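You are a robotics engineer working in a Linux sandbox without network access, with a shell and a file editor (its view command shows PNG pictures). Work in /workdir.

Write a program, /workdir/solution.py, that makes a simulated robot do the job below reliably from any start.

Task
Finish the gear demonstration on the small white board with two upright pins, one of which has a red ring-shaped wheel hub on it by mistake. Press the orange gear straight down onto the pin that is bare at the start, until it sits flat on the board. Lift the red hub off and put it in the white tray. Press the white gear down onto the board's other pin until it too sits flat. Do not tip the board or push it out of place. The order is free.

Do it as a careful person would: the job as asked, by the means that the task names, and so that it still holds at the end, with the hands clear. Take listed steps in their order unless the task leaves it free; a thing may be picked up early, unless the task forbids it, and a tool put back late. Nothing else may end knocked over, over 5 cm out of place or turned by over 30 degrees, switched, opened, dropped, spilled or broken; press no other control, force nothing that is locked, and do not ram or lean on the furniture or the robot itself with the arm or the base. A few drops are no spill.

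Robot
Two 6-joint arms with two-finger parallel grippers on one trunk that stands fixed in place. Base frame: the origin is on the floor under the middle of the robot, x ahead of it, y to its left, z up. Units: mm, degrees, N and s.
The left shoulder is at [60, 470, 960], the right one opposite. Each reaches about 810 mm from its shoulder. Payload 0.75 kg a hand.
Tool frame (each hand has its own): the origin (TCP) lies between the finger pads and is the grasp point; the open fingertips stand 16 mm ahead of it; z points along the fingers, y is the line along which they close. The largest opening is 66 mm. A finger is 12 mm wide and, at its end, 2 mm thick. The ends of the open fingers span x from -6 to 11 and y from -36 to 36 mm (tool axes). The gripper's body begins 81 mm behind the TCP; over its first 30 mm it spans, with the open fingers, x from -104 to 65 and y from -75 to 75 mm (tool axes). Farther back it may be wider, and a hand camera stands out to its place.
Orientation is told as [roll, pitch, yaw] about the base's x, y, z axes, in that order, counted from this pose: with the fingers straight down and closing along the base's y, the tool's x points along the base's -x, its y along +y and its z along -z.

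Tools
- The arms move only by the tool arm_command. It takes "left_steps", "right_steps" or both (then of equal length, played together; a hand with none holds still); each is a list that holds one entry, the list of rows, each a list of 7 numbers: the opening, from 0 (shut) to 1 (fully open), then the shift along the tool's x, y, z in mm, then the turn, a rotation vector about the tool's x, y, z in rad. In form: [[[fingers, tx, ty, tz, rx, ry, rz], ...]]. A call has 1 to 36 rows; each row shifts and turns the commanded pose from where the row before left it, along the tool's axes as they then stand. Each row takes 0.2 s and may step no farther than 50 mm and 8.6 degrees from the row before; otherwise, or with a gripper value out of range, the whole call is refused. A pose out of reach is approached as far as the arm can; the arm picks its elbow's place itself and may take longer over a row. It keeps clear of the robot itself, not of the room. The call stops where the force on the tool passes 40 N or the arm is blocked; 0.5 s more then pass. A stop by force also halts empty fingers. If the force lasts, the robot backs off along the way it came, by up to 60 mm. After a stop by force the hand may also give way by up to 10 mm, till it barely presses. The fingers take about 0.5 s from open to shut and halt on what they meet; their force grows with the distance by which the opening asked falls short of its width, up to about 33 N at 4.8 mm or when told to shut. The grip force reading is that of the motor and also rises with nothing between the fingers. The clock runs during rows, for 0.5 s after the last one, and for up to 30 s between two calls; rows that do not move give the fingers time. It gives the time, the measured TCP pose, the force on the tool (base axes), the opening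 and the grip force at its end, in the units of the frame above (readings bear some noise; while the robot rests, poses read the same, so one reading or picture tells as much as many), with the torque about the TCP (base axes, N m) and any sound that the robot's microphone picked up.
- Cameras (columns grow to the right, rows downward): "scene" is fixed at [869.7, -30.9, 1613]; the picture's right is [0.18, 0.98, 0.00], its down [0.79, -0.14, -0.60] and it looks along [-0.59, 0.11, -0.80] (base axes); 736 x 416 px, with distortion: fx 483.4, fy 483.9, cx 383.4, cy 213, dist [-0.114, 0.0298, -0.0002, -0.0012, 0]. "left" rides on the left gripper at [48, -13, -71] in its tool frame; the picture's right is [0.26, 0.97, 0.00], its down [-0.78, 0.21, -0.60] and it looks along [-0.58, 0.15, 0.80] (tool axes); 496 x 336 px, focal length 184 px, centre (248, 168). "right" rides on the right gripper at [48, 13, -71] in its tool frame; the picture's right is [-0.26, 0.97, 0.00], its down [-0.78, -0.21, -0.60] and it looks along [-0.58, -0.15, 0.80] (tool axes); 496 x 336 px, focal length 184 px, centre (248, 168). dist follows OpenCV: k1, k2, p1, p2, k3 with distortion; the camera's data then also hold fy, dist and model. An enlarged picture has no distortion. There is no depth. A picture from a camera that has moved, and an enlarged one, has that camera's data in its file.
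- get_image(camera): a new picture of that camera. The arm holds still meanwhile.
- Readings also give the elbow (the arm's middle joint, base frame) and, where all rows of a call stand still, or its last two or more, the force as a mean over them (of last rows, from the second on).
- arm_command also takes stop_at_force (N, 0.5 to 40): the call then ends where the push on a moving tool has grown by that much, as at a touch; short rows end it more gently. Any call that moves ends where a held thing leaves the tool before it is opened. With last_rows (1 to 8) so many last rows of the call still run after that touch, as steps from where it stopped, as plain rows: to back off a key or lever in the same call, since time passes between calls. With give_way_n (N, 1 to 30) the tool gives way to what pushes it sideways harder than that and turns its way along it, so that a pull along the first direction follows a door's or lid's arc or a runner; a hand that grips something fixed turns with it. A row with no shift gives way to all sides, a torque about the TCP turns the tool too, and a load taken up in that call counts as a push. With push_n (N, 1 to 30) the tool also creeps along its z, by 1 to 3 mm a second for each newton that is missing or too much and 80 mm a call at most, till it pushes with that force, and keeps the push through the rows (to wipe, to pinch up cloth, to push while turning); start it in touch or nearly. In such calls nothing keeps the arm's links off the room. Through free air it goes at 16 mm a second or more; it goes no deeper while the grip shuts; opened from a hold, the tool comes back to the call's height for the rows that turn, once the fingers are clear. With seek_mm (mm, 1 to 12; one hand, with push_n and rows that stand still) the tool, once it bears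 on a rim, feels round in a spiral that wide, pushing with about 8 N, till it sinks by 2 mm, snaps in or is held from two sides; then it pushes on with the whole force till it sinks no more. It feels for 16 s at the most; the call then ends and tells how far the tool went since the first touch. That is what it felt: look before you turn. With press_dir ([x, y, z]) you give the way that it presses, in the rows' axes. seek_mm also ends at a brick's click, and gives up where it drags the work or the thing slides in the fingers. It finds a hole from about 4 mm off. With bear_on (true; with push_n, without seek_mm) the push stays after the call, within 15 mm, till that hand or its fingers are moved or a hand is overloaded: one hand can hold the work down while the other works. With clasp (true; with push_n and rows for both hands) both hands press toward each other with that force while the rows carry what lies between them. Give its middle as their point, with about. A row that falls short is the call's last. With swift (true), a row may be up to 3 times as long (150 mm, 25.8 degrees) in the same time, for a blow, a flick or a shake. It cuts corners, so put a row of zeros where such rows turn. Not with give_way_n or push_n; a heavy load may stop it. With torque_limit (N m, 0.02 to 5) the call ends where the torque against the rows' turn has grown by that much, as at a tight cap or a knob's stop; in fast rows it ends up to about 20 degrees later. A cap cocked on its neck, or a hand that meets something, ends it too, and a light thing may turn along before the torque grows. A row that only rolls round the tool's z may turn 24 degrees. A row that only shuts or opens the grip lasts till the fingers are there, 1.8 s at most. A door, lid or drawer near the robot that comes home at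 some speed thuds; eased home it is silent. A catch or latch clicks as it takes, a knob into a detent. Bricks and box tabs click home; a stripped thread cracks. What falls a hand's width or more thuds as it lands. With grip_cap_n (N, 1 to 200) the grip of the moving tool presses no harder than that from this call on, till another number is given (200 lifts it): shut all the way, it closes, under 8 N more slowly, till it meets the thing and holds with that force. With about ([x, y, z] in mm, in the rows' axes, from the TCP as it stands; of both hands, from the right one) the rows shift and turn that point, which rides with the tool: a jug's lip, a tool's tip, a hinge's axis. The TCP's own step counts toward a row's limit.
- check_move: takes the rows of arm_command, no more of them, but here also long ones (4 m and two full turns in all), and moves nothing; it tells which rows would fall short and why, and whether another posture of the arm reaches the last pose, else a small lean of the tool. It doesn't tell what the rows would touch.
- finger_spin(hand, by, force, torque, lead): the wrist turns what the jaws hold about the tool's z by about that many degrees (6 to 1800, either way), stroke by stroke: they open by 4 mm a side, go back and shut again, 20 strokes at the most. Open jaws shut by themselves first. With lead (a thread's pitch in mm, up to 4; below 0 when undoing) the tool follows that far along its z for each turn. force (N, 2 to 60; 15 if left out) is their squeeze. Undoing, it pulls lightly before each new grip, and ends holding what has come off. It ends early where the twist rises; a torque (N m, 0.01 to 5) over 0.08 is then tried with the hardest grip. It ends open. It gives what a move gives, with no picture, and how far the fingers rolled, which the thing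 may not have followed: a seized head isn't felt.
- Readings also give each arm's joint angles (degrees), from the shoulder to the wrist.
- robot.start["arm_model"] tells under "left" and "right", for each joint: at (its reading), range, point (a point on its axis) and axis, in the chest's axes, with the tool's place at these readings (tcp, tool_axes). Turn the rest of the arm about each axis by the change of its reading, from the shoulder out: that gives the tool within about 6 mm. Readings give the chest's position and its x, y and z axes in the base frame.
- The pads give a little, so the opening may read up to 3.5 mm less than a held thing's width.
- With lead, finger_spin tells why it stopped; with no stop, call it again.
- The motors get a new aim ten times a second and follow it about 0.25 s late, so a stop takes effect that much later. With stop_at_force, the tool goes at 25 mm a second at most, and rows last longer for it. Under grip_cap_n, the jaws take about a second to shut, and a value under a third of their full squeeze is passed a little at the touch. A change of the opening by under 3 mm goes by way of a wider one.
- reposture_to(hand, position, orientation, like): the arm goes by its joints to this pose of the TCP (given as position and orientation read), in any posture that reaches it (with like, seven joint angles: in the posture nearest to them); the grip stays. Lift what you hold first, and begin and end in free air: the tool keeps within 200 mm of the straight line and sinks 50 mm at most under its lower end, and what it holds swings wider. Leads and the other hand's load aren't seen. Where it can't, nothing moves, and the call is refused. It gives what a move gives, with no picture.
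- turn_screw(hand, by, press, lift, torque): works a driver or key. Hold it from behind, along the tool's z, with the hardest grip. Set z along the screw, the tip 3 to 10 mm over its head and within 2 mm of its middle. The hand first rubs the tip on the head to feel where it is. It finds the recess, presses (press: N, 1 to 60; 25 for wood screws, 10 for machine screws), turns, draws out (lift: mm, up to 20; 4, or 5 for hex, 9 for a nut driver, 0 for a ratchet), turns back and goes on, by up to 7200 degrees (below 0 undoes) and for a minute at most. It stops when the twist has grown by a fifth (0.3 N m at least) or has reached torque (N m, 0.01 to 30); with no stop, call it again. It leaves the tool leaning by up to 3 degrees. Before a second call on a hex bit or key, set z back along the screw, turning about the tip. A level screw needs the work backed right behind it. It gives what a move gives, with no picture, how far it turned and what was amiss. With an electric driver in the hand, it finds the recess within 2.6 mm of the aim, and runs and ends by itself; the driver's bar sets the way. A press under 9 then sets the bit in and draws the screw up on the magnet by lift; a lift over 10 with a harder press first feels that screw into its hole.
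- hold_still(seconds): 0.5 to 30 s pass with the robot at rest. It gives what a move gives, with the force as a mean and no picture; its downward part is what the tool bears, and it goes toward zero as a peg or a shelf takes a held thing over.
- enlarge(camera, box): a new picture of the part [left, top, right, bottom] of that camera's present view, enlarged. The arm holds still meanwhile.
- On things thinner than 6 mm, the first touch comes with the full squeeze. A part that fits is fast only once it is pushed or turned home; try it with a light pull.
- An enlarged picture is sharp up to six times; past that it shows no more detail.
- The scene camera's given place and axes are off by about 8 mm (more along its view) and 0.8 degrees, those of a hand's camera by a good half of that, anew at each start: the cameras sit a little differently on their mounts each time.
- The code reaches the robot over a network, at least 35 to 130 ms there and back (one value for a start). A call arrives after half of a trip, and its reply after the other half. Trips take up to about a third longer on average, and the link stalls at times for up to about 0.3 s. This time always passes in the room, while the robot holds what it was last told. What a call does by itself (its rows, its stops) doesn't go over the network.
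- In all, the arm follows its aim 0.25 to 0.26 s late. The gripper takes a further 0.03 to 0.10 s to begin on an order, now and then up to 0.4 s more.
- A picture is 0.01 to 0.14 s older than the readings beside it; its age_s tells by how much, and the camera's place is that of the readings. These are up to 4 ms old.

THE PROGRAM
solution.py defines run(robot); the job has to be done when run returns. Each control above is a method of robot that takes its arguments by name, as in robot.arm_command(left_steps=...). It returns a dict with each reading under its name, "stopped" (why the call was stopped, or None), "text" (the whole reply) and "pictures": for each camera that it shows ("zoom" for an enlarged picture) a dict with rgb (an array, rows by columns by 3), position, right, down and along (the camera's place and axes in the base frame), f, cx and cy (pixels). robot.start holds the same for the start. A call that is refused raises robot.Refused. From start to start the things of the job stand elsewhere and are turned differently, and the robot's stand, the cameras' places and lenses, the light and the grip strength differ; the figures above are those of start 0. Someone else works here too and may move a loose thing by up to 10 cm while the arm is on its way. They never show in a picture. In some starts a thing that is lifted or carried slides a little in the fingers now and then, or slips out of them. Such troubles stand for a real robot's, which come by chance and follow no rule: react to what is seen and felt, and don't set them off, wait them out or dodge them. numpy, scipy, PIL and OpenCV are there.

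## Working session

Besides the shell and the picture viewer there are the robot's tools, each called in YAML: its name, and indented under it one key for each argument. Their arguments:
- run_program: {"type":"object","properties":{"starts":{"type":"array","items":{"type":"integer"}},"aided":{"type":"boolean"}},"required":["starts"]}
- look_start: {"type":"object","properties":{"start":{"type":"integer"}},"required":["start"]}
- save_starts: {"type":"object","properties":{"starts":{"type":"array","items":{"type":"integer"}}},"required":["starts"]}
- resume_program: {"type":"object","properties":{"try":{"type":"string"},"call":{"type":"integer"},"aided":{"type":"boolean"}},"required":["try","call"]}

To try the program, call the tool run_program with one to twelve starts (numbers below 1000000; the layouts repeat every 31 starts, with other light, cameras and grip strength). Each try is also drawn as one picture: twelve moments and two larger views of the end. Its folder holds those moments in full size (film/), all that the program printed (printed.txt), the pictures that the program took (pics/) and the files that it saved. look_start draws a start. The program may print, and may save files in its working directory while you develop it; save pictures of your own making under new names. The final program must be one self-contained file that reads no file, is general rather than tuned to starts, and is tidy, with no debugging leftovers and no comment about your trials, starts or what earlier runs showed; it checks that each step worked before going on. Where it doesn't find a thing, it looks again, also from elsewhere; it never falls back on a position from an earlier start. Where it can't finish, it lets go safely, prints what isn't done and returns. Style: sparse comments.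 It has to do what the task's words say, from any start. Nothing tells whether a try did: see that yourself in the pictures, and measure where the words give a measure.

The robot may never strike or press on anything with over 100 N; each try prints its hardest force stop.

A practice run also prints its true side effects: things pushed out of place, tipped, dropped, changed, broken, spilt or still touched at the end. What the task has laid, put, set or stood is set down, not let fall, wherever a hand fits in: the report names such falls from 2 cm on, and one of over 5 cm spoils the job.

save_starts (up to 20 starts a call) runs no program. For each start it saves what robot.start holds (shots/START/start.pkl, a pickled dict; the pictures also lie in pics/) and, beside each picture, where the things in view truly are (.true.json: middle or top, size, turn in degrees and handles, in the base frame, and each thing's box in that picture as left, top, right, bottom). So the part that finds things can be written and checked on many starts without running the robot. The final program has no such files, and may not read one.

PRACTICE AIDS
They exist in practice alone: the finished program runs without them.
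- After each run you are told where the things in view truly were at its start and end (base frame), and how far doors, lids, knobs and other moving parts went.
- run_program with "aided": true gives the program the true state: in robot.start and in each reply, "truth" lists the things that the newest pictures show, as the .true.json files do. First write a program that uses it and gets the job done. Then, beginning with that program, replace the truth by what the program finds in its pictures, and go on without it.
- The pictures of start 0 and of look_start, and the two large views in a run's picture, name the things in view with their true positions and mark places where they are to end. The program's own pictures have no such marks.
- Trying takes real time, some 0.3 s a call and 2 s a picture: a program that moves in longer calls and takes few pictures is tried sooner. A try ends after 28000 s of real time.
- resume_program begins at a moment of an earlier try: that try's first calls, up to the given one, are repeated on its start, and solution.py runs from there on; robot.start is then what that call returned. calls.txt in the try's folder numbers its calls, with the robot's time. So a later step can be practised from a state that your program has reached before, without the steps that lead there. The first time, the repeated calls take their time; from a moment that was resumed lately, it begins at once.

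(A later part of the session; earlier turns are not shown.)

run_program:
  starts: [321,322,323,324,325,326,327,328,329,330,331,332]

```text
start 321: the program ran to its end; ended at 164 s after 104 calls; force stops 0; side effects: none; picture: runs/039_start321/film.png
truly, at the start (base frame, mm): bored gear middle [397.0, -66.0, 904.0], turned 161.0 degrees; first gear pin top [452.0, 70.0, 908.0], turned -90.0 degrees; wheel hub middle [510.0, 66.0, 913.0], turned 0.0 degrees; white sorting tray top [472.0, -170.0, 903.0], turned 0.0 degrees; bored gear middle [444.0, 179.0, 904.0], turned -99.0 degrees; second gear pin top [510.0, 70.0, 908.0], turned -90.0 degrees; sorting tray middle [472.0, -170.0, 911.0], turned 0.0 degrees; gear board middle [482.0, 70.0, 913.0], turned 0.0 degrees; printed cube middle [652.0, 20.0, 914.0], turned 25.0 degrees
truly, at the end (base frame, mm): bored gear middle [450.0, 67.0, 912.0], turned 172.0 degrees; first gear pin top [450.0, 68.0, 908.0], turned -90.0 degrees; wheel hub middle [470.0, -171.0, 908.0], turned -28.0 degrees; white sorting tray top [472.0, -170.0, 903.0], turned 0.0 degrees; bored gear middle [508.0, 67.0, 912.0], turned -65.0 degrees; second gear pin top [508.0, 68.0, 908.0], turned -90.0 degrees; sorting tray middle [472.0, -170.0, 911.0], turned 0.0 degrees; third island drawer middle [536.0, -333.0, 784.0], slid to 0.0 (shut 0.0, open 312.0); glue stick middle [690.0, 350.0, 948.0], turned 0.0 degrees; second island drawer middle [536.0, 251.0, 784.0], slid to 0.0 (shut 0.0, open 312.0); gear board middle [480.0, 68.0, 913.0], turned 0.0 degrees
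truly, parts that move: second island drawer slides from 0 (shut) to 312 (open) mm: 0 at the start, 0 to 0 on the way, 0 at the end; third island drawer slides from 0 (shut) to 312 (open) mm: 0 at the start, 0 to 0 on the way, 0 at the end; second pull-out board slides from 0 (shut) to 300 (open) mm: 0 at the start, 0 to 0 on the way, 0 at the end; wheel hub rib slides from 0 (shut) to 2 (open) mm: -0 at the start, -0 to -0 on the way, -0 at the end; third pull-out board slides from 0 (shut) to 300 (open) mm: 0 at the start, 0 to 0 on the way, 0 at the end
Done: both gears sit on their pins and the hub is in the tray.

start 322: the program ran to its end; ended at 110 s after 77 calls; force stops 0; side effects: none; picture: runs/039_start322/film.png
truly, at the start (base frame, mm): bored gear middle [334.0, 52.0, 904.0], turned 69.0 degrees; first gear pin top [317.0, 170.0, 908.0], turned -90.0 degrees; wheel hub middle [375.0, 166.0, 913.0], turned 0.0 degrees; white sorting tray top [337.0, -70.0, 903.0], turned 0.0 degrees; bored gear middle [318.0, 308.0, 904.0], turned -125.0 degrees; second gear pin top [375.0, 170.0, 908.0], turned -90.0 degrees; white printer model dial middle [615.0, -475.0, 940.0], turned to -0.0 degrees (shut 0.0, open 60.0); gear board middle [347.0, 170.0, 913.0], turned 0.0 degrees; white printer bed carriage middle [673.0, -625.0, 1021.0], slid to -0.0 (shut -50.0, open 30.0); white printer build plate middle [673.0, -625.0, 1057.0], turned -90.0 degrees; third island drawer middle [436.0, -233.0, 784.0], slid to 0.0 (shut 0.0, open 312.0); white printer gantry middle [658.0, -625.0, 1232.0], slid to -0.0 (shut -100.0, open 10.0); printed cube middle [517.0, 120.0, 914.0], turned 25.0 degrees; glue stick middle [590.0, 450.0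, 948.0], turned 0.0 degrees; memory stick middle [607.0, -130.0, 905.0], turned 30.0 degrees; sorting tray middle [337.0, -70.0, 911.0], turned 0.0 degrees
truly, at the end (base frame, mm): bored gear middle [317.0, 171.0, 912.0], turned 80.0 degrees; first gear pin top [318.0, 172.0, 908.0], turned -90.0 degrees; wheel hub middle [338.0, -72.0, 908.0], turned -19.0 degrees; white sorting tray top [337.0, -70.0, 903.0], turned 0.0 degrees; bored gear middle [376.0, 170.0, 912.0], turned -130.0 degrees; second gear pin top [376.0, 171.0, 908.0], turned -90.0 degrees; gear board middle [348.0, 171.0, 913.0], turned 0.0 degrees; glue stick middle [590.0, 450.0, 948.0], turned 0.0 degrees; white printer model dial middle [615.0, -475.0, 940.0], turned to -0.0 degrees (shut 0.0, open 60.0); third island drawer middle [436.0, -233.0, 784.0], slid to 0.0 (shut 0.0, open 312.0); wheel hub rib middle [349.0, -76.0, 910.0], slid to -0.0 (shut 0.0, open 2.0); sorting tray middle [337.0, -70.0, 911.0], turned 0.0 degrees; printed cube middle [517.0, 120.0, 914.0], turned 25.0 degrees; white printer bed carriage middle [673.0, -625.0, 1021.0], slid to -0.0 (shut -50.0, open 30.0); white printer build plate middle [673.0, -625.0, 1057.0], turned -90.0 degrees; white printer gantry middle [658.0, -625.0, 1232.0], slid to -0.0 (shut -100.0, open 10.0)
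truly, parts that move: white printer model dial turns from 0 (shut) to 60 (open) degrees: -0 at the start, -0 to -0 on the way, -0 at the end; white printer bed carriage slides from -50 (shut) to 30 (open) mm: -0 at the start, -0 to -0 on the way, -0 at the end; third island drawer slides from 0 (shut) to 312 (open) mm: 0 at the start, 0 to 0 on the way, 0 at the end; white printer gantry slides from -100 (shut) to 10 (open) mm: -0 at the start, -0 to -0 on the way, -0 at the end; second island drawer slides from 0 (shut) to 312 (open) mm: 0 at the start, 0 to 0 on the way, 0 at the end; wheel hub rib slides from 0 (shut) to 2 (open) mm: -0 at the start, -0 to -0 on the way, -0 at the end; second pull-out board slides from 0 (shut) to 300 (open) mm: 0 at the start, 0 to 0 on the way, 0 at the end
Done: both gears sit on their pins and the hub is in the tray.

start 323: the program ran to its end; ended at 177 s after 111 calls; force stops 0; side effects: none; picture: runs/039_start323/film.png
truly, at the start (base frame, mm): bored gear middle [471.0, 52.0, 904.0], turned -11.0 degrees; first gear pin top [542.0, 170.0, 908.0], turned -90.0 degrees; wheel hub middle [600.0, 166.0, 913.0], turned 0.0 degrees; white sorting tray top [562.0, -70.0, 903.0], turned 0.0 degrees; bored gear middle [519.0, 268.0, 904.0], turned 48.0 degrees; second gear pin top [600.0, 170.0, 908.0], turned -90.0 degrees; gear board middle [572.0, 170.0, 913.0], turned 0.0 degrees; second island drawer middle [436.0, 351.0, 784.0], slid to 0.0 (shut 0.0, open 312.0); sorting tray middle [562.0, -70.0, 911.0], turned 0.0 degrees; glue stick middle [590.0, 450.0, 948.0], turned 0.0 degrees; third island drawer middle [436.0, -233.0, 784.0], slid to 0.0 (shut 0.0, open 312.0); hex driver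 middle [690.0, 470.0, 910.0], turned 80.0 degrees; second pull-out board middle [478.0, 351.0, 681.0], slid to 0.0 (shut 0.0, open 300.0)
truly, at the end (base frame, mm): bored gear middle [541.0, 169.0, 912.0], turned 2.0 degrees; first gear pin top [542.0, 169.0, 908.0], turned -91.0 degrees; wheel hub middle [562.0, -69.0, 908.0], turned -38.0 degrees; white sorting tray top [562.0, -70.0, 903.0], turned 0.0 degrees; bored gear middle [599.0, 168.0, 912.0], turned 83.0 degrees; second gear pin top [600.0, 169.0, 908.0], turned -91.0 degrees; glue stick middle [590.0, 450.0, 948.0], turned 0.0 degrees; white printer model dial middle [615.0, -475.0, 940.0], turned to -0.0 degrees (shut 0.0, open 60.0); third island drawer middle [436.0, -233.0, 784.0], slid to 0.0 (shut 0.0, open 312.0); gear board middle [572.0, 169.0, 913.0], turned -1.0 degrees; hex driver middle [690.0, 470.0, 910.0], turned 80.0 degrees; white printer bed carriage middle [673.0, -625.0, 1021.0], slid to -0.0 (shut -50.0, open 30.0); white printer build plate middle [673.0, -625.0, 1057.0], turned -90.0 degrees; sorting tray middle [562.0, -70.0, 911.0], turned 0.0 degrees
truly, parts that move: second island drawer slides from 0 (shut) to 312 (open) mm: 0 at the start, 0 to 0 on the way, 0 at the end; third island drawer slides from 0 (shut) to 312 (open) mm: 0 at the start, 0 to 0 on the way, 0 at the end; second pull-out board slides from 0 (shut) to 300 (open) mm: 0 at the start, 0 to 0 on the way, 0 at the end; white printer model dial turns from 0 (shut) to 60 (open) degrees: -0 at the start, -0 to -0 on the way, -0 at the end; wheel hub rib slides from 0 (shut) to 2 (open) mm: -0 at the start, -0 to -0 on the way, -0 at the end; third pull-out board slides from 0 (shut) to 300 (open) mm: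 0 at the start, 0 to 0 on the way, 0 at the end; white printer bed carriage slides from -50 (shut) to 30 (open) mm: -0 at the start, -0 to -0 on the way, -0 at the end
Done: both gears sit on their pins and the hub is in the tray.

start 324: the program ran to its end; ended at 156 s after 105 calls; force stops 0; side effects: none; picture: runs/039_start324/film.png
truly, at the start (base frame, mm): bored gear middle [431.0, 66.0, 904.0], turned 116.0 degrees; first gear pin top [513.0, 170.0, 908.0], turned -90.0 degrees; wheel hub middle [571.0, 166.0, 913.0], turned 0.0 degrees; white sorting tray top [533.0, -70.0, 903.0], turned 0.0 degrees; bored gear middle [496.0, 269.0, 904.0], turned 82.0 degrees; second gear pin top [571.0, 170.0, 908.0], turned -90.0 degrees; glue stick middle [590.0, 450.0, 948.0], turned 0.0 degrees; gear board middle [543.0, 170.0, 913.0], turned 0.0 degrees; second island drawer middle [436.0, 351.0, 784.0], slid to 0.0 (shut 0.0, open 312.0); sorting tray middle [533.0, -70.0, 911.0], turned 0.0 degrees; hex driver middle [690.0, 470.0, 910.0], turned 80.0 degrees; third island drawer middle [436.0, -233.0, 784.0], slid to 0.0 (shut 0.0, open 312.0); printed cube middle [713.0, 120.0, 914.0], turned 25.0 degrees; test dowel middle [790.0, 450.0, 985.0], turned 0.0 degrees
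truly, at the end (base frame, mm): bored gear middle [511.0, 170.0, 912.0], turned 129.0 degrees; first gear pin top [512.0, 169.0, 908.0], turned -91.0 degrees; wheel hub middle [535.0, -70.0, 908.0], turned -31.0 degrees; white sorting tray top [533.0, -70.0, 903.0], turned 0.0 degrees; bored gear middle [570.0, 168.0, 912.0], turned 91.0 degrees; second gear pin top [570.0, 169.0, 908.0], turned -91.0 degrees; glue stick middle [590.0, 450.0, 948.0], turned 0.0 degrees; white printer model dial middle [615.0, -475.0, 940.0], turned to -0.0 degrees (shut 0.0, open 60.0); gear board middle [542.0, 169.0, 913.0], turned -1.0 degrees; third island drawer middle [436.0, -233.0, 784.0], slid to 0.0 (shut 0.0, open 312.0); hex driver middle [690.0, 470.0, 910.0], turned 80.0 degrees; white printer bed carriage middle [673.0, -625.0, 1021.0], slid to -0.0 (shut -50.0, open 30.0); white printer build plate middle [673.0, -625.0, 1057.0], turned -90.0 degrees; sorting tray middle [533.0, -70.0, 911.0], turned 0.0 degrees
truly, parts that move: second island drawer slides from 0 (shut) to 312 (open) mm: 0 at the start, 0 to 0 on the way, 0 at the end; third island drawer slides from 0 (shut) to 312 (open) mm: 0 at the start, 0 to 0 on the way, 0 at the end; white printer model dial turns from 0 (shut) to 60 (open) degrees: -0 at the start, -0 to -0 on the way, -0 at the end; white printer bed carriage slides from -50 (shut) to 30 (open) mm: -0 at the start, -0 to -0 on the way, -0 at the end; wheel hub rib slides from 0 (shut) to 2 (open) mm: -0 at the start, -0 to -0 on the way, -0 at the end
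Done: both gears sit on their pins and the hub is in the tray.

start 325: the program ran to its end; ended at 188 s after 122 calls; force stops 0; side effects: none; picture: runs/039_start325/film.png
truly, at the start (base frame, mm): bored gear middle [529.0, 34.0, 904.0], turned -85.0 degrees; first gear pin top [500.0, 162.0, 908.0], turned -90.0 degrees; wheel hub middle [558.0, 158.0, 913.0], turned 0.0 degrees; white sorting tray top [520.0, -78.0, 903.0], turned 0.0 degrees; bored gear middle [502.0, 255.0, 904.0], turned -3.0 degrees; second gear pin top [558.0, 162.0, 908.0], turned -90.0 degrees; gear board middle [530.0, 162.0, 913.0], turned 0.0 degrees; sorting tray middle [520.0, -78.0, 911.0], turned 0.0 degrees; second island drawer middle [486.0, 301.0, 784.0], slid to 0.0 (shut 0.0, open 312.0); glue stick middle [640.0, 400.0, 948.0], turned 0.0 degrees; third island drawer middle [486.0, -283.0, 784.0], slid to 0.0 (shut 0.0, open 312.0); printed cube middle [700.0, 112.0, 914.0], turned 25.0 degrees; second pull-out board middle [528.0, 301.0, 681.0], slid to 0.0 (shut 0.0, open 300.0)
truly, at the end (base frame, mm): bored gear middle [498.0, 160.0, 912.0], turned -101.0 degrees; first gear pin top [499.0, 161.0, 908.0], turned -91.0 degrees; wheel hub middle [519.0, -78.0, 908.0], turned -27.0 degrees; white sorting tray top [520.0, -78.0, 903.0], turned 0.0 degrees; bored gear middle [557.0, 160.0, 912.0], turned 50.0 degrees; second gear pin top [557.0, 160.0, 908.0], turned -91.0 degrees; glue stick middle [640.0, 400.0, 948.0], turned 0.0 degrees; second island drawer middle [486.0, 301.0, 784.0], slid to 0.0 (shut 0.0, open 312.0); gear board middle [529.0, 161.0, 913.0], turned -1.0 degrees; third island drawer middle [486.0, -283.0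, 784.0], slid to 0.0 (shut 0.0, open 312.0); white printer model dial middle [665.0, -525.0, 940.0], turned to -0.0 degrees (shut 0.0, open 60.0); wheel hub rib middle [530.0, -84.0, 910.0], slid to -0.0 (shut 0.0, open 2.0); sorting tray middle [520.0, -78.0, 911.0], turned 0.0 degrees; hex driver middle [740.0, 420.0, 910.0], turned 80.0 degrees
truly, parts that move: second island drawer slides from 0 (shut) to 312 (open) mm: 0 at the start, 0 to 0 on the way, 0 at the end; third island drawer slides from 0 (shut) to 312 (open) mm: 0 at the start, 0 to 0 on the way, 0 at the end; second pull-out board slides from 0 (shut) to 300 (open) mm: 0 at the start, 0 to 0 on the way, 0 at the end; white printer model dial turns from 0 (shut) to 60 (open) degrees: -0 at the start, -0 to -0 on the way, -0 at the end; wheel hub rib slides from 0 (shut) to 2 (open) mm: -0 at the start, -0 to -0 on the way, -0 at the end; third pull-out board slides from 0 (shut) to 300 (open) mm: 0 at the start, 0 to 0 on the way, 0 at the end
Done: both gears sit on their pins and the hub is in the tray.

start 326: the program ran to its end; ended at 224 s after 133 calls; force stops 0; side effects: none; picture: runs/039_start326/film.png
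truly, at the start (base frame, mm): bored gear middle [344.0, -57.0, 904.0], turned 3.0 degrees; first gear pin top [409.0, 70.0, 908.0], turned -90.0 degrees; wheel hub middle [467.0, 66.0, 913.0], turned 0.0 degrees; white sorting tray top [429.0, -170.0, 903.0], turned 0.0 degrees; bored gear middle [440.0, 202.0, 904.0], turned 113.0 degrees; second gear pin top [467.0, 70.0, 908.0], turned -90.0 degrees; sorting tray middle [429.0, -170.0, 911.0], turned 0.0 degrees; gear board middle [439.0, 70.0, 913.0], turned 0.0 degrees; printed cube middle [609.0, 20.0, 914.0], turned 25.0 degrees; second island drawer middle [486.0, 251.0, 784.0], slid to 0.0 (shut 0.0, open 312.0); printed cube middle [679.0, -70.0, 914.0], turned 50.0 degrees; third island drawer middle [486.0, -333.0, 784.0], slid to 0.0 (shut 0.0, open 312.0)
truly, at the end (base frame, mm): bored gear middle [407.0, 69.0, 912.0], turned 19.0 degrees; first gear pin top [408.0, 69.0, 908.0], turned -91.0 degrees; wheel hub middle [427.0, -169.0, 908.0], turned -33.0 degrees; white sorting tray top [429.0, -170.0, 903.0], turned 0.0 degrees; bored gear middle [466.0, 67.0, 912.0], turned 111.0 degrees; second gear pin top [466.0, 68.0, 908.0], turned -91.0 degrees; sorting tray middle [429.0, -170.0, 911.0], turned 0.0 degrees; glue stick middle [640.0, 350.0, 948.0], turned 0.0 degrees; third island drawer middle [486.0, -333.0, 784.0], slid to 0.0 (shut 0.0, open 312.0); second island drawer middle [486.0, 251.0, 784.0], slid to 0.0 (shut 0.0, open 312.0); gear board middle [438.0, 69.0, 913.0], turned -1.0 degrees
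truly, parts that move: second island drawer slides from 0 (shut) to 312 (open) mm: 0 at the start, 0 to 0 on the way, 0 at the end; third island drawer slides from 0 (shut) to 312 (open) mm: 0 at the start, 0 to 0 on the way, 0 at the end; white printer model dial turns from 0 (shut) to 60 (open) degrees: -0 at the start, -0 to -0 on the way, -0 at the end; second pull-out board slides from 0 (shut) to 300 (open) mm: 0 at the start, 0 to 0 on the way, 0 at the end; wheel hub rib slides from 0 (shut) to 2 (open) mm: -0 at the start, -0 to -0 on the way, -0 at the end; third pull-out board slides from 0 (shut) to 300 (open) mm: 0 at the start, 0 to 0 on the way, 0 at the end
Done: both gears sit on their pins and the hub is in the tray.

start 327: the program ran to its end; ended at 137 s after 94 calls; force stops 0; side effects: none; picture: runs/039_start327/film.png
truly, at the start (base frame, mm): bored gear middle [428.0, 22.0, 904.0], turned 62.0 degrees; first gear pin top [392.0, 120.0, 908.0], turned -90.0 degrees; wheel hub middle [450.0, 116.0, 913.0], turned 0.0 degrees; white sorting tray top [412.0, -120.0, 903.0], turned 0.0 degrees; bored gear middle [378.0, 247.0, 904.0], turned 84.0 degrees; second gear pin top [450.0, 120.0, 908.0], turned -90.0 degrees; gear board middle [422.0, 120.0, 913.0], turned 0.0 degrees; white printer home button middle [605.0, -873.0, 939.0], slid to -0.0 (shut 0.0, open 3.0); white printer model dial middle [665.0, -525.0, 940.0], turned to -0.0 degrees (shut 0.0, open 60.0); printed cube middle [592.0, 70.0, 914.0], turned 25.0 degrees; white printer bed carriage middle [723.0, -675.0, 1021.0], slid to -0.0 (shut -50.0, open 30.0); white printer build plate middle [723.0, -675.0, 1057.0], turned -90.0 degrees; sorting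 tray middle [412.0, -120.0, 911.0], turned 0.0 degrees; fourth island drawer middle [486.0, -868.0, 784.0], slid to 0.0 (shut 0.0, open 312.0); second island drawer middle [486.0, 301.0, 784.0], slid to 0.0 (shut 0.0, open 312.0); white printer gantry middle [708.0, -675.0, 1232.0], slid to -0.0 (shut -100.0, open 10.0)
truly, at the end (base frame, mm): bored gear middle [391.0, 119.0, 912.0], turned 65.0 degrees; first gear pin top [392.0, 119.0, 908.0], turned -91.0 degrees; wheel hub middle [409.0, -117.0, 908.0], turned -24.0 degrees; white sorting tray top [412.0, -120.0, 903.0], turned 0.0 degrees; bored gear middle [450.0, 118.0, 912.0], turned 88.0 degrees; second gear pin top [450.0, 119.0, 908.0], turned -91.0 degrees; sorting tray middle [412.0, -120.0, 911.0], turned 0.0 degrees; glue stick middle [640.0, 400.0, 948.0], turned 0.0 degrees; gear board middle [422.0, 119.0, 913.0], turned -1.0 degrees; second island drawer middle [486.0, 301.0, 784.0], slid to 0.0 (shut 0.0, open 312.0); third island drawer middle [486.0, -283.0, 784.0], slid to 0.0 (shut 0.0, open 312.0); white printer model dial middle [665.0, -525.0, 940.0], turned to -0.0 degrees (shut 0.0, open 60.0)
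truly, parts that move: white printer home button slides from 0 (shut) to 3 (open) mm: -0 at the start, -0 to -0 on the way, -0 at the end; white printer model dial turns from 0 (shut) to 60 (open) degrees: -0 at the start, -0 to -0 on the way, -0 at the end; white printer bed carriage slides from -50 (shut) to 30 (open) mm: -0 at the start, -0 to -0 on the way, -0 at the end; fourth island drawer slides from 0 (shut) to 312 (open) mm: 0 at the start, 0 to 0 on the way, 0 at the end; second island drawer slides from 0 (shut) to 312 (open) mm: 0 at the start, 0 to 0 on the way, 0 at the end; white printer gantry slides from -100 (shut) to 10 (open) mm: -0 at the start, -0 to -0 on the way, -0 at the end; third island drawer slides from 0 (shut) to 312 (open) mm: 0 at the start, 0 to 0 on the way, 0 at the end; second pull-out board slides from 0 (shut) to 300 (open) mm: 0 at the start, 0 to 0 on the way, 0 at the end
Done: both gears sit on their pins and the hub is in the tray.

start 328: the program ran to its end; ended at 169 s after 109 calls; force stops 0; side effects: none; picture: runs/039_start328/film.png
truly, at the start (base frame, mm): bored gear middle [476.0, 70.0, 904.0], turned 109.0 degrees; first gear pin top [541.0, 170.0, 908.0], turned -90.0 degrees; wheel hub middle [599.0, 166.0, 913.0], turned 0.0 degrees; white sorting tray top [561.0, -70.0, 903.0], turned 0.0 degrees; bored gear middle [561.0, 333.0, 904.0], turned 1.0 degrees; second gear pin top [599.0, 170.0, 908.0], turned -90.0 degrees; sorting tray middle [561.0, -70.0, 911.0], turned 0.0 degrees; third island drawer middle [436.0, -233.0, 784.0], slid to 0.0 (shut 0.0, open 312.0); gear board middle [571.0, 170.0, 913.0], turned 0.0 degrees; second island drawer middle [436.0, 351.0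, 784.0], slid to 0.0 (shut 0.0, open 312.0); glue stick middle [590.0, 450.0, 948.0], turned 0.0 degrees
truly, at the end (base frame, mm): bored gear middle [539.0, 170.0, 912.0], turned 95.0 degrees; first gear pin top [540.0, 170.0, 908.0], turned -91.0 degrees; wheel hub middle [563.0, -67.0, 908.0], turned -32.0 degrees; white sorting tray top [561.0, -70.0, 903.0], turned 0.0 degrees; bored gear middle [598.0, 170.0, 912.0], turned -10.0 degrees; second gear pin top [598.0, 170.0, 908.0], turned -91.0 degrees; glue stick middle [590.0, 450.0, 948.0], turned 0.0 degrees; white printer model dial middle [615.0, -475.0, 940.0], turned to -0.0 degrees (shut 0.0, open 60.0); third island drawer middle [436.0, -233.0, 784.0], slid to 0.0 (shut 0.0, open 312.0); gear board middle [570.0, 170.0, 913.0], turned -1.0 degrees; hex driver middle [690.0, 470.0, 910.0], turned 80.0 degrees; white printer bed carriage middle [673.0, -625.0, 1021.0], slid to -0.0 (shut -50.0, open 30.0); white printer build plate middle [673.0, -625.0, 1057.0], turned -90.0 degrees; sorting tray middle [561.0, -70.0, 911.0], turned 0.0 degrees; wheel hub rib middle [573.0, -73.0, 910.0], slid to -0.0 (shut 0.0, open 2.0)
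truly, parts that move: third island drawer slides from 0 (shut) to 312 (open) mm: 0 at the start, 0 to 0 on the way, 0 at the end; second island drawer slides from 0 (shut) to 312 (open) mm: 0 at the start, 0 to 0 on the way, 0 at the end; second pull-out board slides from 0 (shut) to 300 (open) mm: 0 at the start, 0 to 0 on the way, 0 at the end; white printer model dial turns from 0 (shut) to 60 (open) degrees: -0 at the start, -0 to -0 on the way, -0 at the end; wheel hub rib slides from 0 (shut) to 2 (open) mm: -0 at the start, -0 to -0 on the way, -0 at the end; third pull-out board slides from 0 (shut) to 300 (open) mm: 0 at the start, 0 to 0 on the way, 0 at the end; white printer bed carriage slides from -50 (shut) to 30 (open) mm: -0 at the start, -0 to -0 on the way, -0 at the end
Done: both gears sit on their pins and the hub is in the tray.

start 329: the program ran to its end; ended at 135 s after 91 calls; force stops 0; side effects: none; picture: runs/039_start329/film.png
truly, at the start (base frame, mm): bored gear middle [465.0, -18.0, 904.0], turned -80.0 degrees; first gear pin top [465.0, 70.0, 908.0], turned -90.0 degrees; wheel hub middle [523.0, 66.0, 913.0], turned 0.0 degrees; white sorting tray top [485.0, -170.0, 903.0], turned 0.0 degrees; bored gear middle [465.0, 159.0, 904.0], turned 82.0 degrees; second gear pin top [523.0, 70.0, 908.0], turned -90.0 degrees; gear board middle [495.0, 70.0, 913.0], turned 0.0 degrees; sorting tray middle [485.0, -170.0, 911.0], turned 0.0 degrees; second island drawer middle [536.0, 251.0, 784.0], slid to 0.0 (shut 0.0, open 312.0); printed cube middle [665.0, 20.0, 914.0], turned 25.0 degrees; glue stick middle [690.0, 350.0, 948.0], turned 0.0 degrees
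truly, at the end (base frame, mm): bored gear middle [465.0, 68.0, 912.0], turned -76.0 degrees; first gear pin top [465.0, 68.0, 908.0], turned -90.0 degrees; wheel hub middle [483.0, -171.0, 908.0], turned -24.0 degrees; white sorting tray top [485.0, -170.0, 903.0], turned 0.0 degrees; bored gear middle [522.0, 67.0, 912.0], turned 93.0 degrees; second gear pin top [523.0, 68.0, 908.0], turned -90.0 degrees; sorting tray middle [485.0, -170.0, 911.0], turned 0.0 degrees; third island drawer middle [536.0, -333.0, 784.0], slid to 0.0 (shut 0.0, open 312.0); glue stick middle [690.0, 350.0, 948.0], turned 0.0 degrees; second island drawer middle [536.0, 251.0, 784.0], slid to 0.0 (shut 0.0, open 312.0); gear board middle [495.0, 68.0, 913.0], turned 0.0 degrees
truly, parts that move: second island drawer slides from 0 (shut) to 312 (open) mm: 0 at the start, 0 to 0 on the way, 0 at the end; third island drawer slides from 0 (shut) to 312 (open) mm: 0 at the start, 0 to 0 on the way, 0 at the end; second pull-out board slides from 0 (shut) to 300 (open) mm: 0 at the start, 0 to 0 on the way, 0 at the end; wheel hub rib slides from 0 (shut) to 2 (open) mm: -0 at the start, -0 to -0 on the way, -0 at the end; third pull-out board slides from 0 (shut) to 300 (open) mm: 0 at the start, 0 to 0 on the way, 0 at the end
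Done: both gears sit on their pins and the hub is in the tray.

start 330: the program ran to its end; ended at 122 s after 77 calls; force stops 0; side effects: none; picture: runs/039_start330/film.png
truly, at the start (base frame, mm): bored gear middle [409.0, -43.0, 904.0], turned -103.0 degrees; first gear pin top [392.0, 70.0, 908.0], turned -90.0 degrees; wheel hub middle [450.0, 66.0, 913.0], turned 0.0 degrees; white sorting tray top [412.0, -170.0, 903.0], turned 0.0 degrees; bored gear middle [405.0, 216.0, 904.0], turned 152.0 degrees; second gear pin top [450.0, 70.0, 908.0], turned -90.0 degrees; sorting tray middle [412.0, -170.0, 911.0], turned 0.0 degrees; gear board middle [422.0, 70.0, 913.0], turned 0.0 degrees; printed cube middle [592.0, 20.0, 914.0], turned 25.0 degrees; second island drawer middle [486.0, 251.0, 784.0], slid to 0.0 (shut 0.0, open 312.0); printed cube middle [662.0, -70.0, 914.0], turned 50.0 degrees; glue stick middle [640.0, 350.0, 948.0], turned 0.0 degrees; third island drawer middle [486.0, -333.0, 784.0], slid to 0.0 (shut 0.0, open 312.0)
truly, at the end (base frame, mm): bored gear middle [392.0, 69.0, 912.0], turned -98.0 degrees; first gear pin top [392.0, 70.0, 908.0], turned -90.0 degrees; wheel hub middle [424.0, -165.0, 908.0], turned 5.0 degrees; white sorting tray top [412.0, -170.0, 903.0], turned 0.0 degrees; bored gear middle [450.0, 69.0, 912.0], turned 161.0 degrees; second gear pin top [450.0, 69.0, 908.0], turned -90.0 degrees; sorting tray middle [412.0, -170.0, 911.0], turned 0.0 degrees; glue stick middle [640.0, 350.0, 948.0], turned 0.0 degrees; third island drawer middle [486.0, -333.0, 784.0], slid to 0.0 (shut 0.0, open 312.0); second island drawer middle [486.0, 251.0, 784.0], slid to 0.0 (shut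 0.0, open 312.0); gear board middle [422.0, 70.0, 913.0], turned 0.0 degrees; memory stick middle [682.0, -230.0, 905.0], turned 30.0 degrees
truly, parts that move: second island drawer slides from 0 (shut) to 312 (open) mm: 0 at the start, 0 to 0 on the way, 0 at the end; third island drawer slides from 0 (shut) to 312 (open) mm: 0 at the start, 0 to 0 on the way, 0 at the end; white printer model dial turns from 0 (shut) to 60 (open) degrees: -0 at the start, -0 to -0 on the way, -0 at the end; second pull-out board slides from 0 (shut) to 300 (open) mm: 0 at the start, 0 to 0 on the way, 0 at the end; wheel hub rib slides from 0 (shut) to 2 (open) mm: -0 at the start, -0 to -0 on the way, -0 at the end; third pull-out board slides from 0 (shut) to 300 (open) mm: 0 at the start, 0 to 0 on the way, 0 at the end
Done: both gears sit on their pins and the hub is in the tray.

start 331: the program ran to its end; ended at 173 s after 116 calls; force stops 0; side effects: none; picture: runs/039_start331/film.png
truly, at the start (base frame, mm): bored gear middle [345.0, 19.0, 904.0], turned 6.0 degrees; first gear pin top [450.0, 135.0, 908.0], turned -90.0 degrees; wheel hub middle [508.0, 131.0, 913.0], turned 0.0 degrees; white sorting tray top [470.0, -105.0, 903.0], turned 0.0 degrees; bored gear middle [344.0, 251.0, 904.0], turned 18.0 degrees; second gear pin top [508.0, 135.0, 908.0], turned -90.0 degrees; sorting tray middle [470.0, -105.0, 911.0], turned 0.0 degrees; gear board middle [480.0, 135.0, 913.0], turned 0.0 degrees; third island drawer middle [436.0, -233.0, 784.0], slid to 0.0 (shut 0.0, open 312.0); printed cube middle [650.0, 85.0, 914.0], turned 25.0 degrees; second island drawer middle [436.0, 351.0, 784.0], slid to 0.0 (shut 0.0, open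 312.0); glue stick middle [590.0, 450.0, 948.0], turned 0.0 degrees
truly, at the end (base frame, mm): bored gear middle [448.0, 134.0, 912.0], turned 24.0 degrees; first gear pin top [449.0, 134.0, 908.0], turned -91.0 degrees; wheel hub middle [471.0, -104.0, 908.0], turned -31.0 degrees; white sorting tray top [470.0, -105.0, 903.0], turned 0.0 degrees; bored gear middle [507.0, 133.0, 912.0], turned 83.0 degrees; second gear pin top [507.0, 134.0, 908.0], turned -91.0 degrees; glue stick middle [590.0, 450.0, 948.0], turned 0.0 degrees; second island drawer middle [436.0, 351.0, 784.0], slid to 0.0 (shut 0.0, open 312.0); white printer model dial middle [615.0, -475.0, 940.0], turned to -0.0 degrees (shut 0.0, open 60.0); gear board middle [479.0, 134.0, 913.0], turned -1.0 degrees; third island drawer middle [436.0, -233.0, 784.0], slid to 0.0 (shut 0.0, open 312.0); sorting tray middle [470.0, -105.0, 911.0], turned 0.0 degrees; hex driver middle [690.0, 470.0, 910.0], turned 80.0 degrees; white printer bed carriage middle [673.0, -625.0, 1021.0], slid to -0.0 (shut -50.0, open 30.0); white printer build plate middle [673.0, -625.0, 1057.0], turned -90.0 degrees; white printer gantry middle [658.0, -625.0, 1232.0], slid to -0.0 (shut -100.0, open 10.0)
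truly, parts that move: third island drawer slides from 0 (shut) to 312 (open) mm: 0 at the start, 0 to 0 on the way, 0 at the end; second island drawer slides from 0 (shut) to 312 (open) mm: 0 at the start, 0 to 0 on the way, 0 at the end; white printer model dial turns from 0 (shut) to 60 (open) degrees: -0 at the start, -0 to -0 on the way, -0 at the end; white printer bed carriage slides from -50 (shut) to 30 (open) mm: -0 at the start, -0 to -0 on the way, -0 at the end; white printer gantry slides from -100 (shut) to 10 (open) mm: -0 at the start, -0 to -0 on the way, -0 at the end; wheel hub rib slides from 0 (shut) to 2 (open) mm: -0 at the start, -0 to -0 on the way, -0 at the end
Done: both gears sit on their pins and the hub is in the tray.

start 332: the program ran to its end; ended at 158 s after 104 calls; force stops 0; side effects: none; picture: runs/039_start332/film.png
truly, at the start (base frame, mm): bored gear middle [539.0, -178.0, 904.0], turned 5.0 degrees; first gear pin top [500.0, -72.0, 908.0], turned -90.0 degrees; wheel hub middle [558.0, -74.0, 913.0], turned 0.0 degrees; white sorting tray top [520.0, -312.0, 903.0], turned 0.0 degrees; bored gear middle [458.0, 151.0, 904.0], turned -121.0 degrees; second gear pin top [558.0, -72.0, 908.0], turned -90.0 degrees; sorting tray middle [520.0, -312.0, 911.0], turned 0.0 degrees; gear board middle [530.0, -72.0, 913.0], turned 0.0 degrees; second island drawer middle [486.0, 201.0, 784.0], slid to 0.0 (shut 0.0, open 312.0); third island drawer middle [486.0, -383.0, 784.0], slid to 0.0 (shut 0.0, open 312.0); printed cube middle [700.0, -122.0, 914.0], turned 25.0 degrees; glue stick middle [640.0, 300.0, 948.0], turned 0.0 degrees
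truly, at the end (base frame, mm): bored gear middle [500.0, -72.0, 912.0], turned 15.0 degrees; first gear pin top [500.0, -72.0, 908.0], turned -90.0 degrees; wheel hub middle [520.0, -312.0, 908.0], turned -14.0 degrees; white sorting tray top [520.0, -312.0, 903.0], turned 0.0 degrees; bored gear middle [559.0, -72.0, 912.0], turned -154.0 degrees; second gear pin top [558.0, -72.0, 908.0], turned -90.0 degrees; sorting tray middle [520.0, -312.0, 911.0], turned 0.0 degrees; third island drawer middle [486.0, -383.0, 784.0], slid to 0.0 (shut 0.0, open 312.0); glue stick middle [640.0, 300.0, 948.0], turned 0.0 degrees; second island drawer middle [486.0, 201.0, 784.0], slid to 0.0 (shut 0.0, open 312.0); gear board middle [530.0, -72.0, 913.0], turned 0.0 degrees
truly, parts that move: second island drawer slides from 0 (shut) to 312 (open) mm: 0 at the start, 0 to 0 on the way, 0 at the end; third island drawer slides from 0 (shut) to 312 (open) mm: 0 at the start, 0 to 0 on the way, 0 at the end; third pull-out board slides from 0 (shut) to 300 (open) mm: 0 at the start, 0 to 0 on the way, 0 at the end; wheel hub rib slides from 0 (shut) to 2 (open) mm: -0 at the start, -0 to -0 on the way, -0 at the end; second pull-out board slides from 0 (shut) to 300 (open) mm: 0 at the start, 0 to 0 on the way, 0 at the end
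Done: both gears sit on their pins and the hub is in the tray.
```

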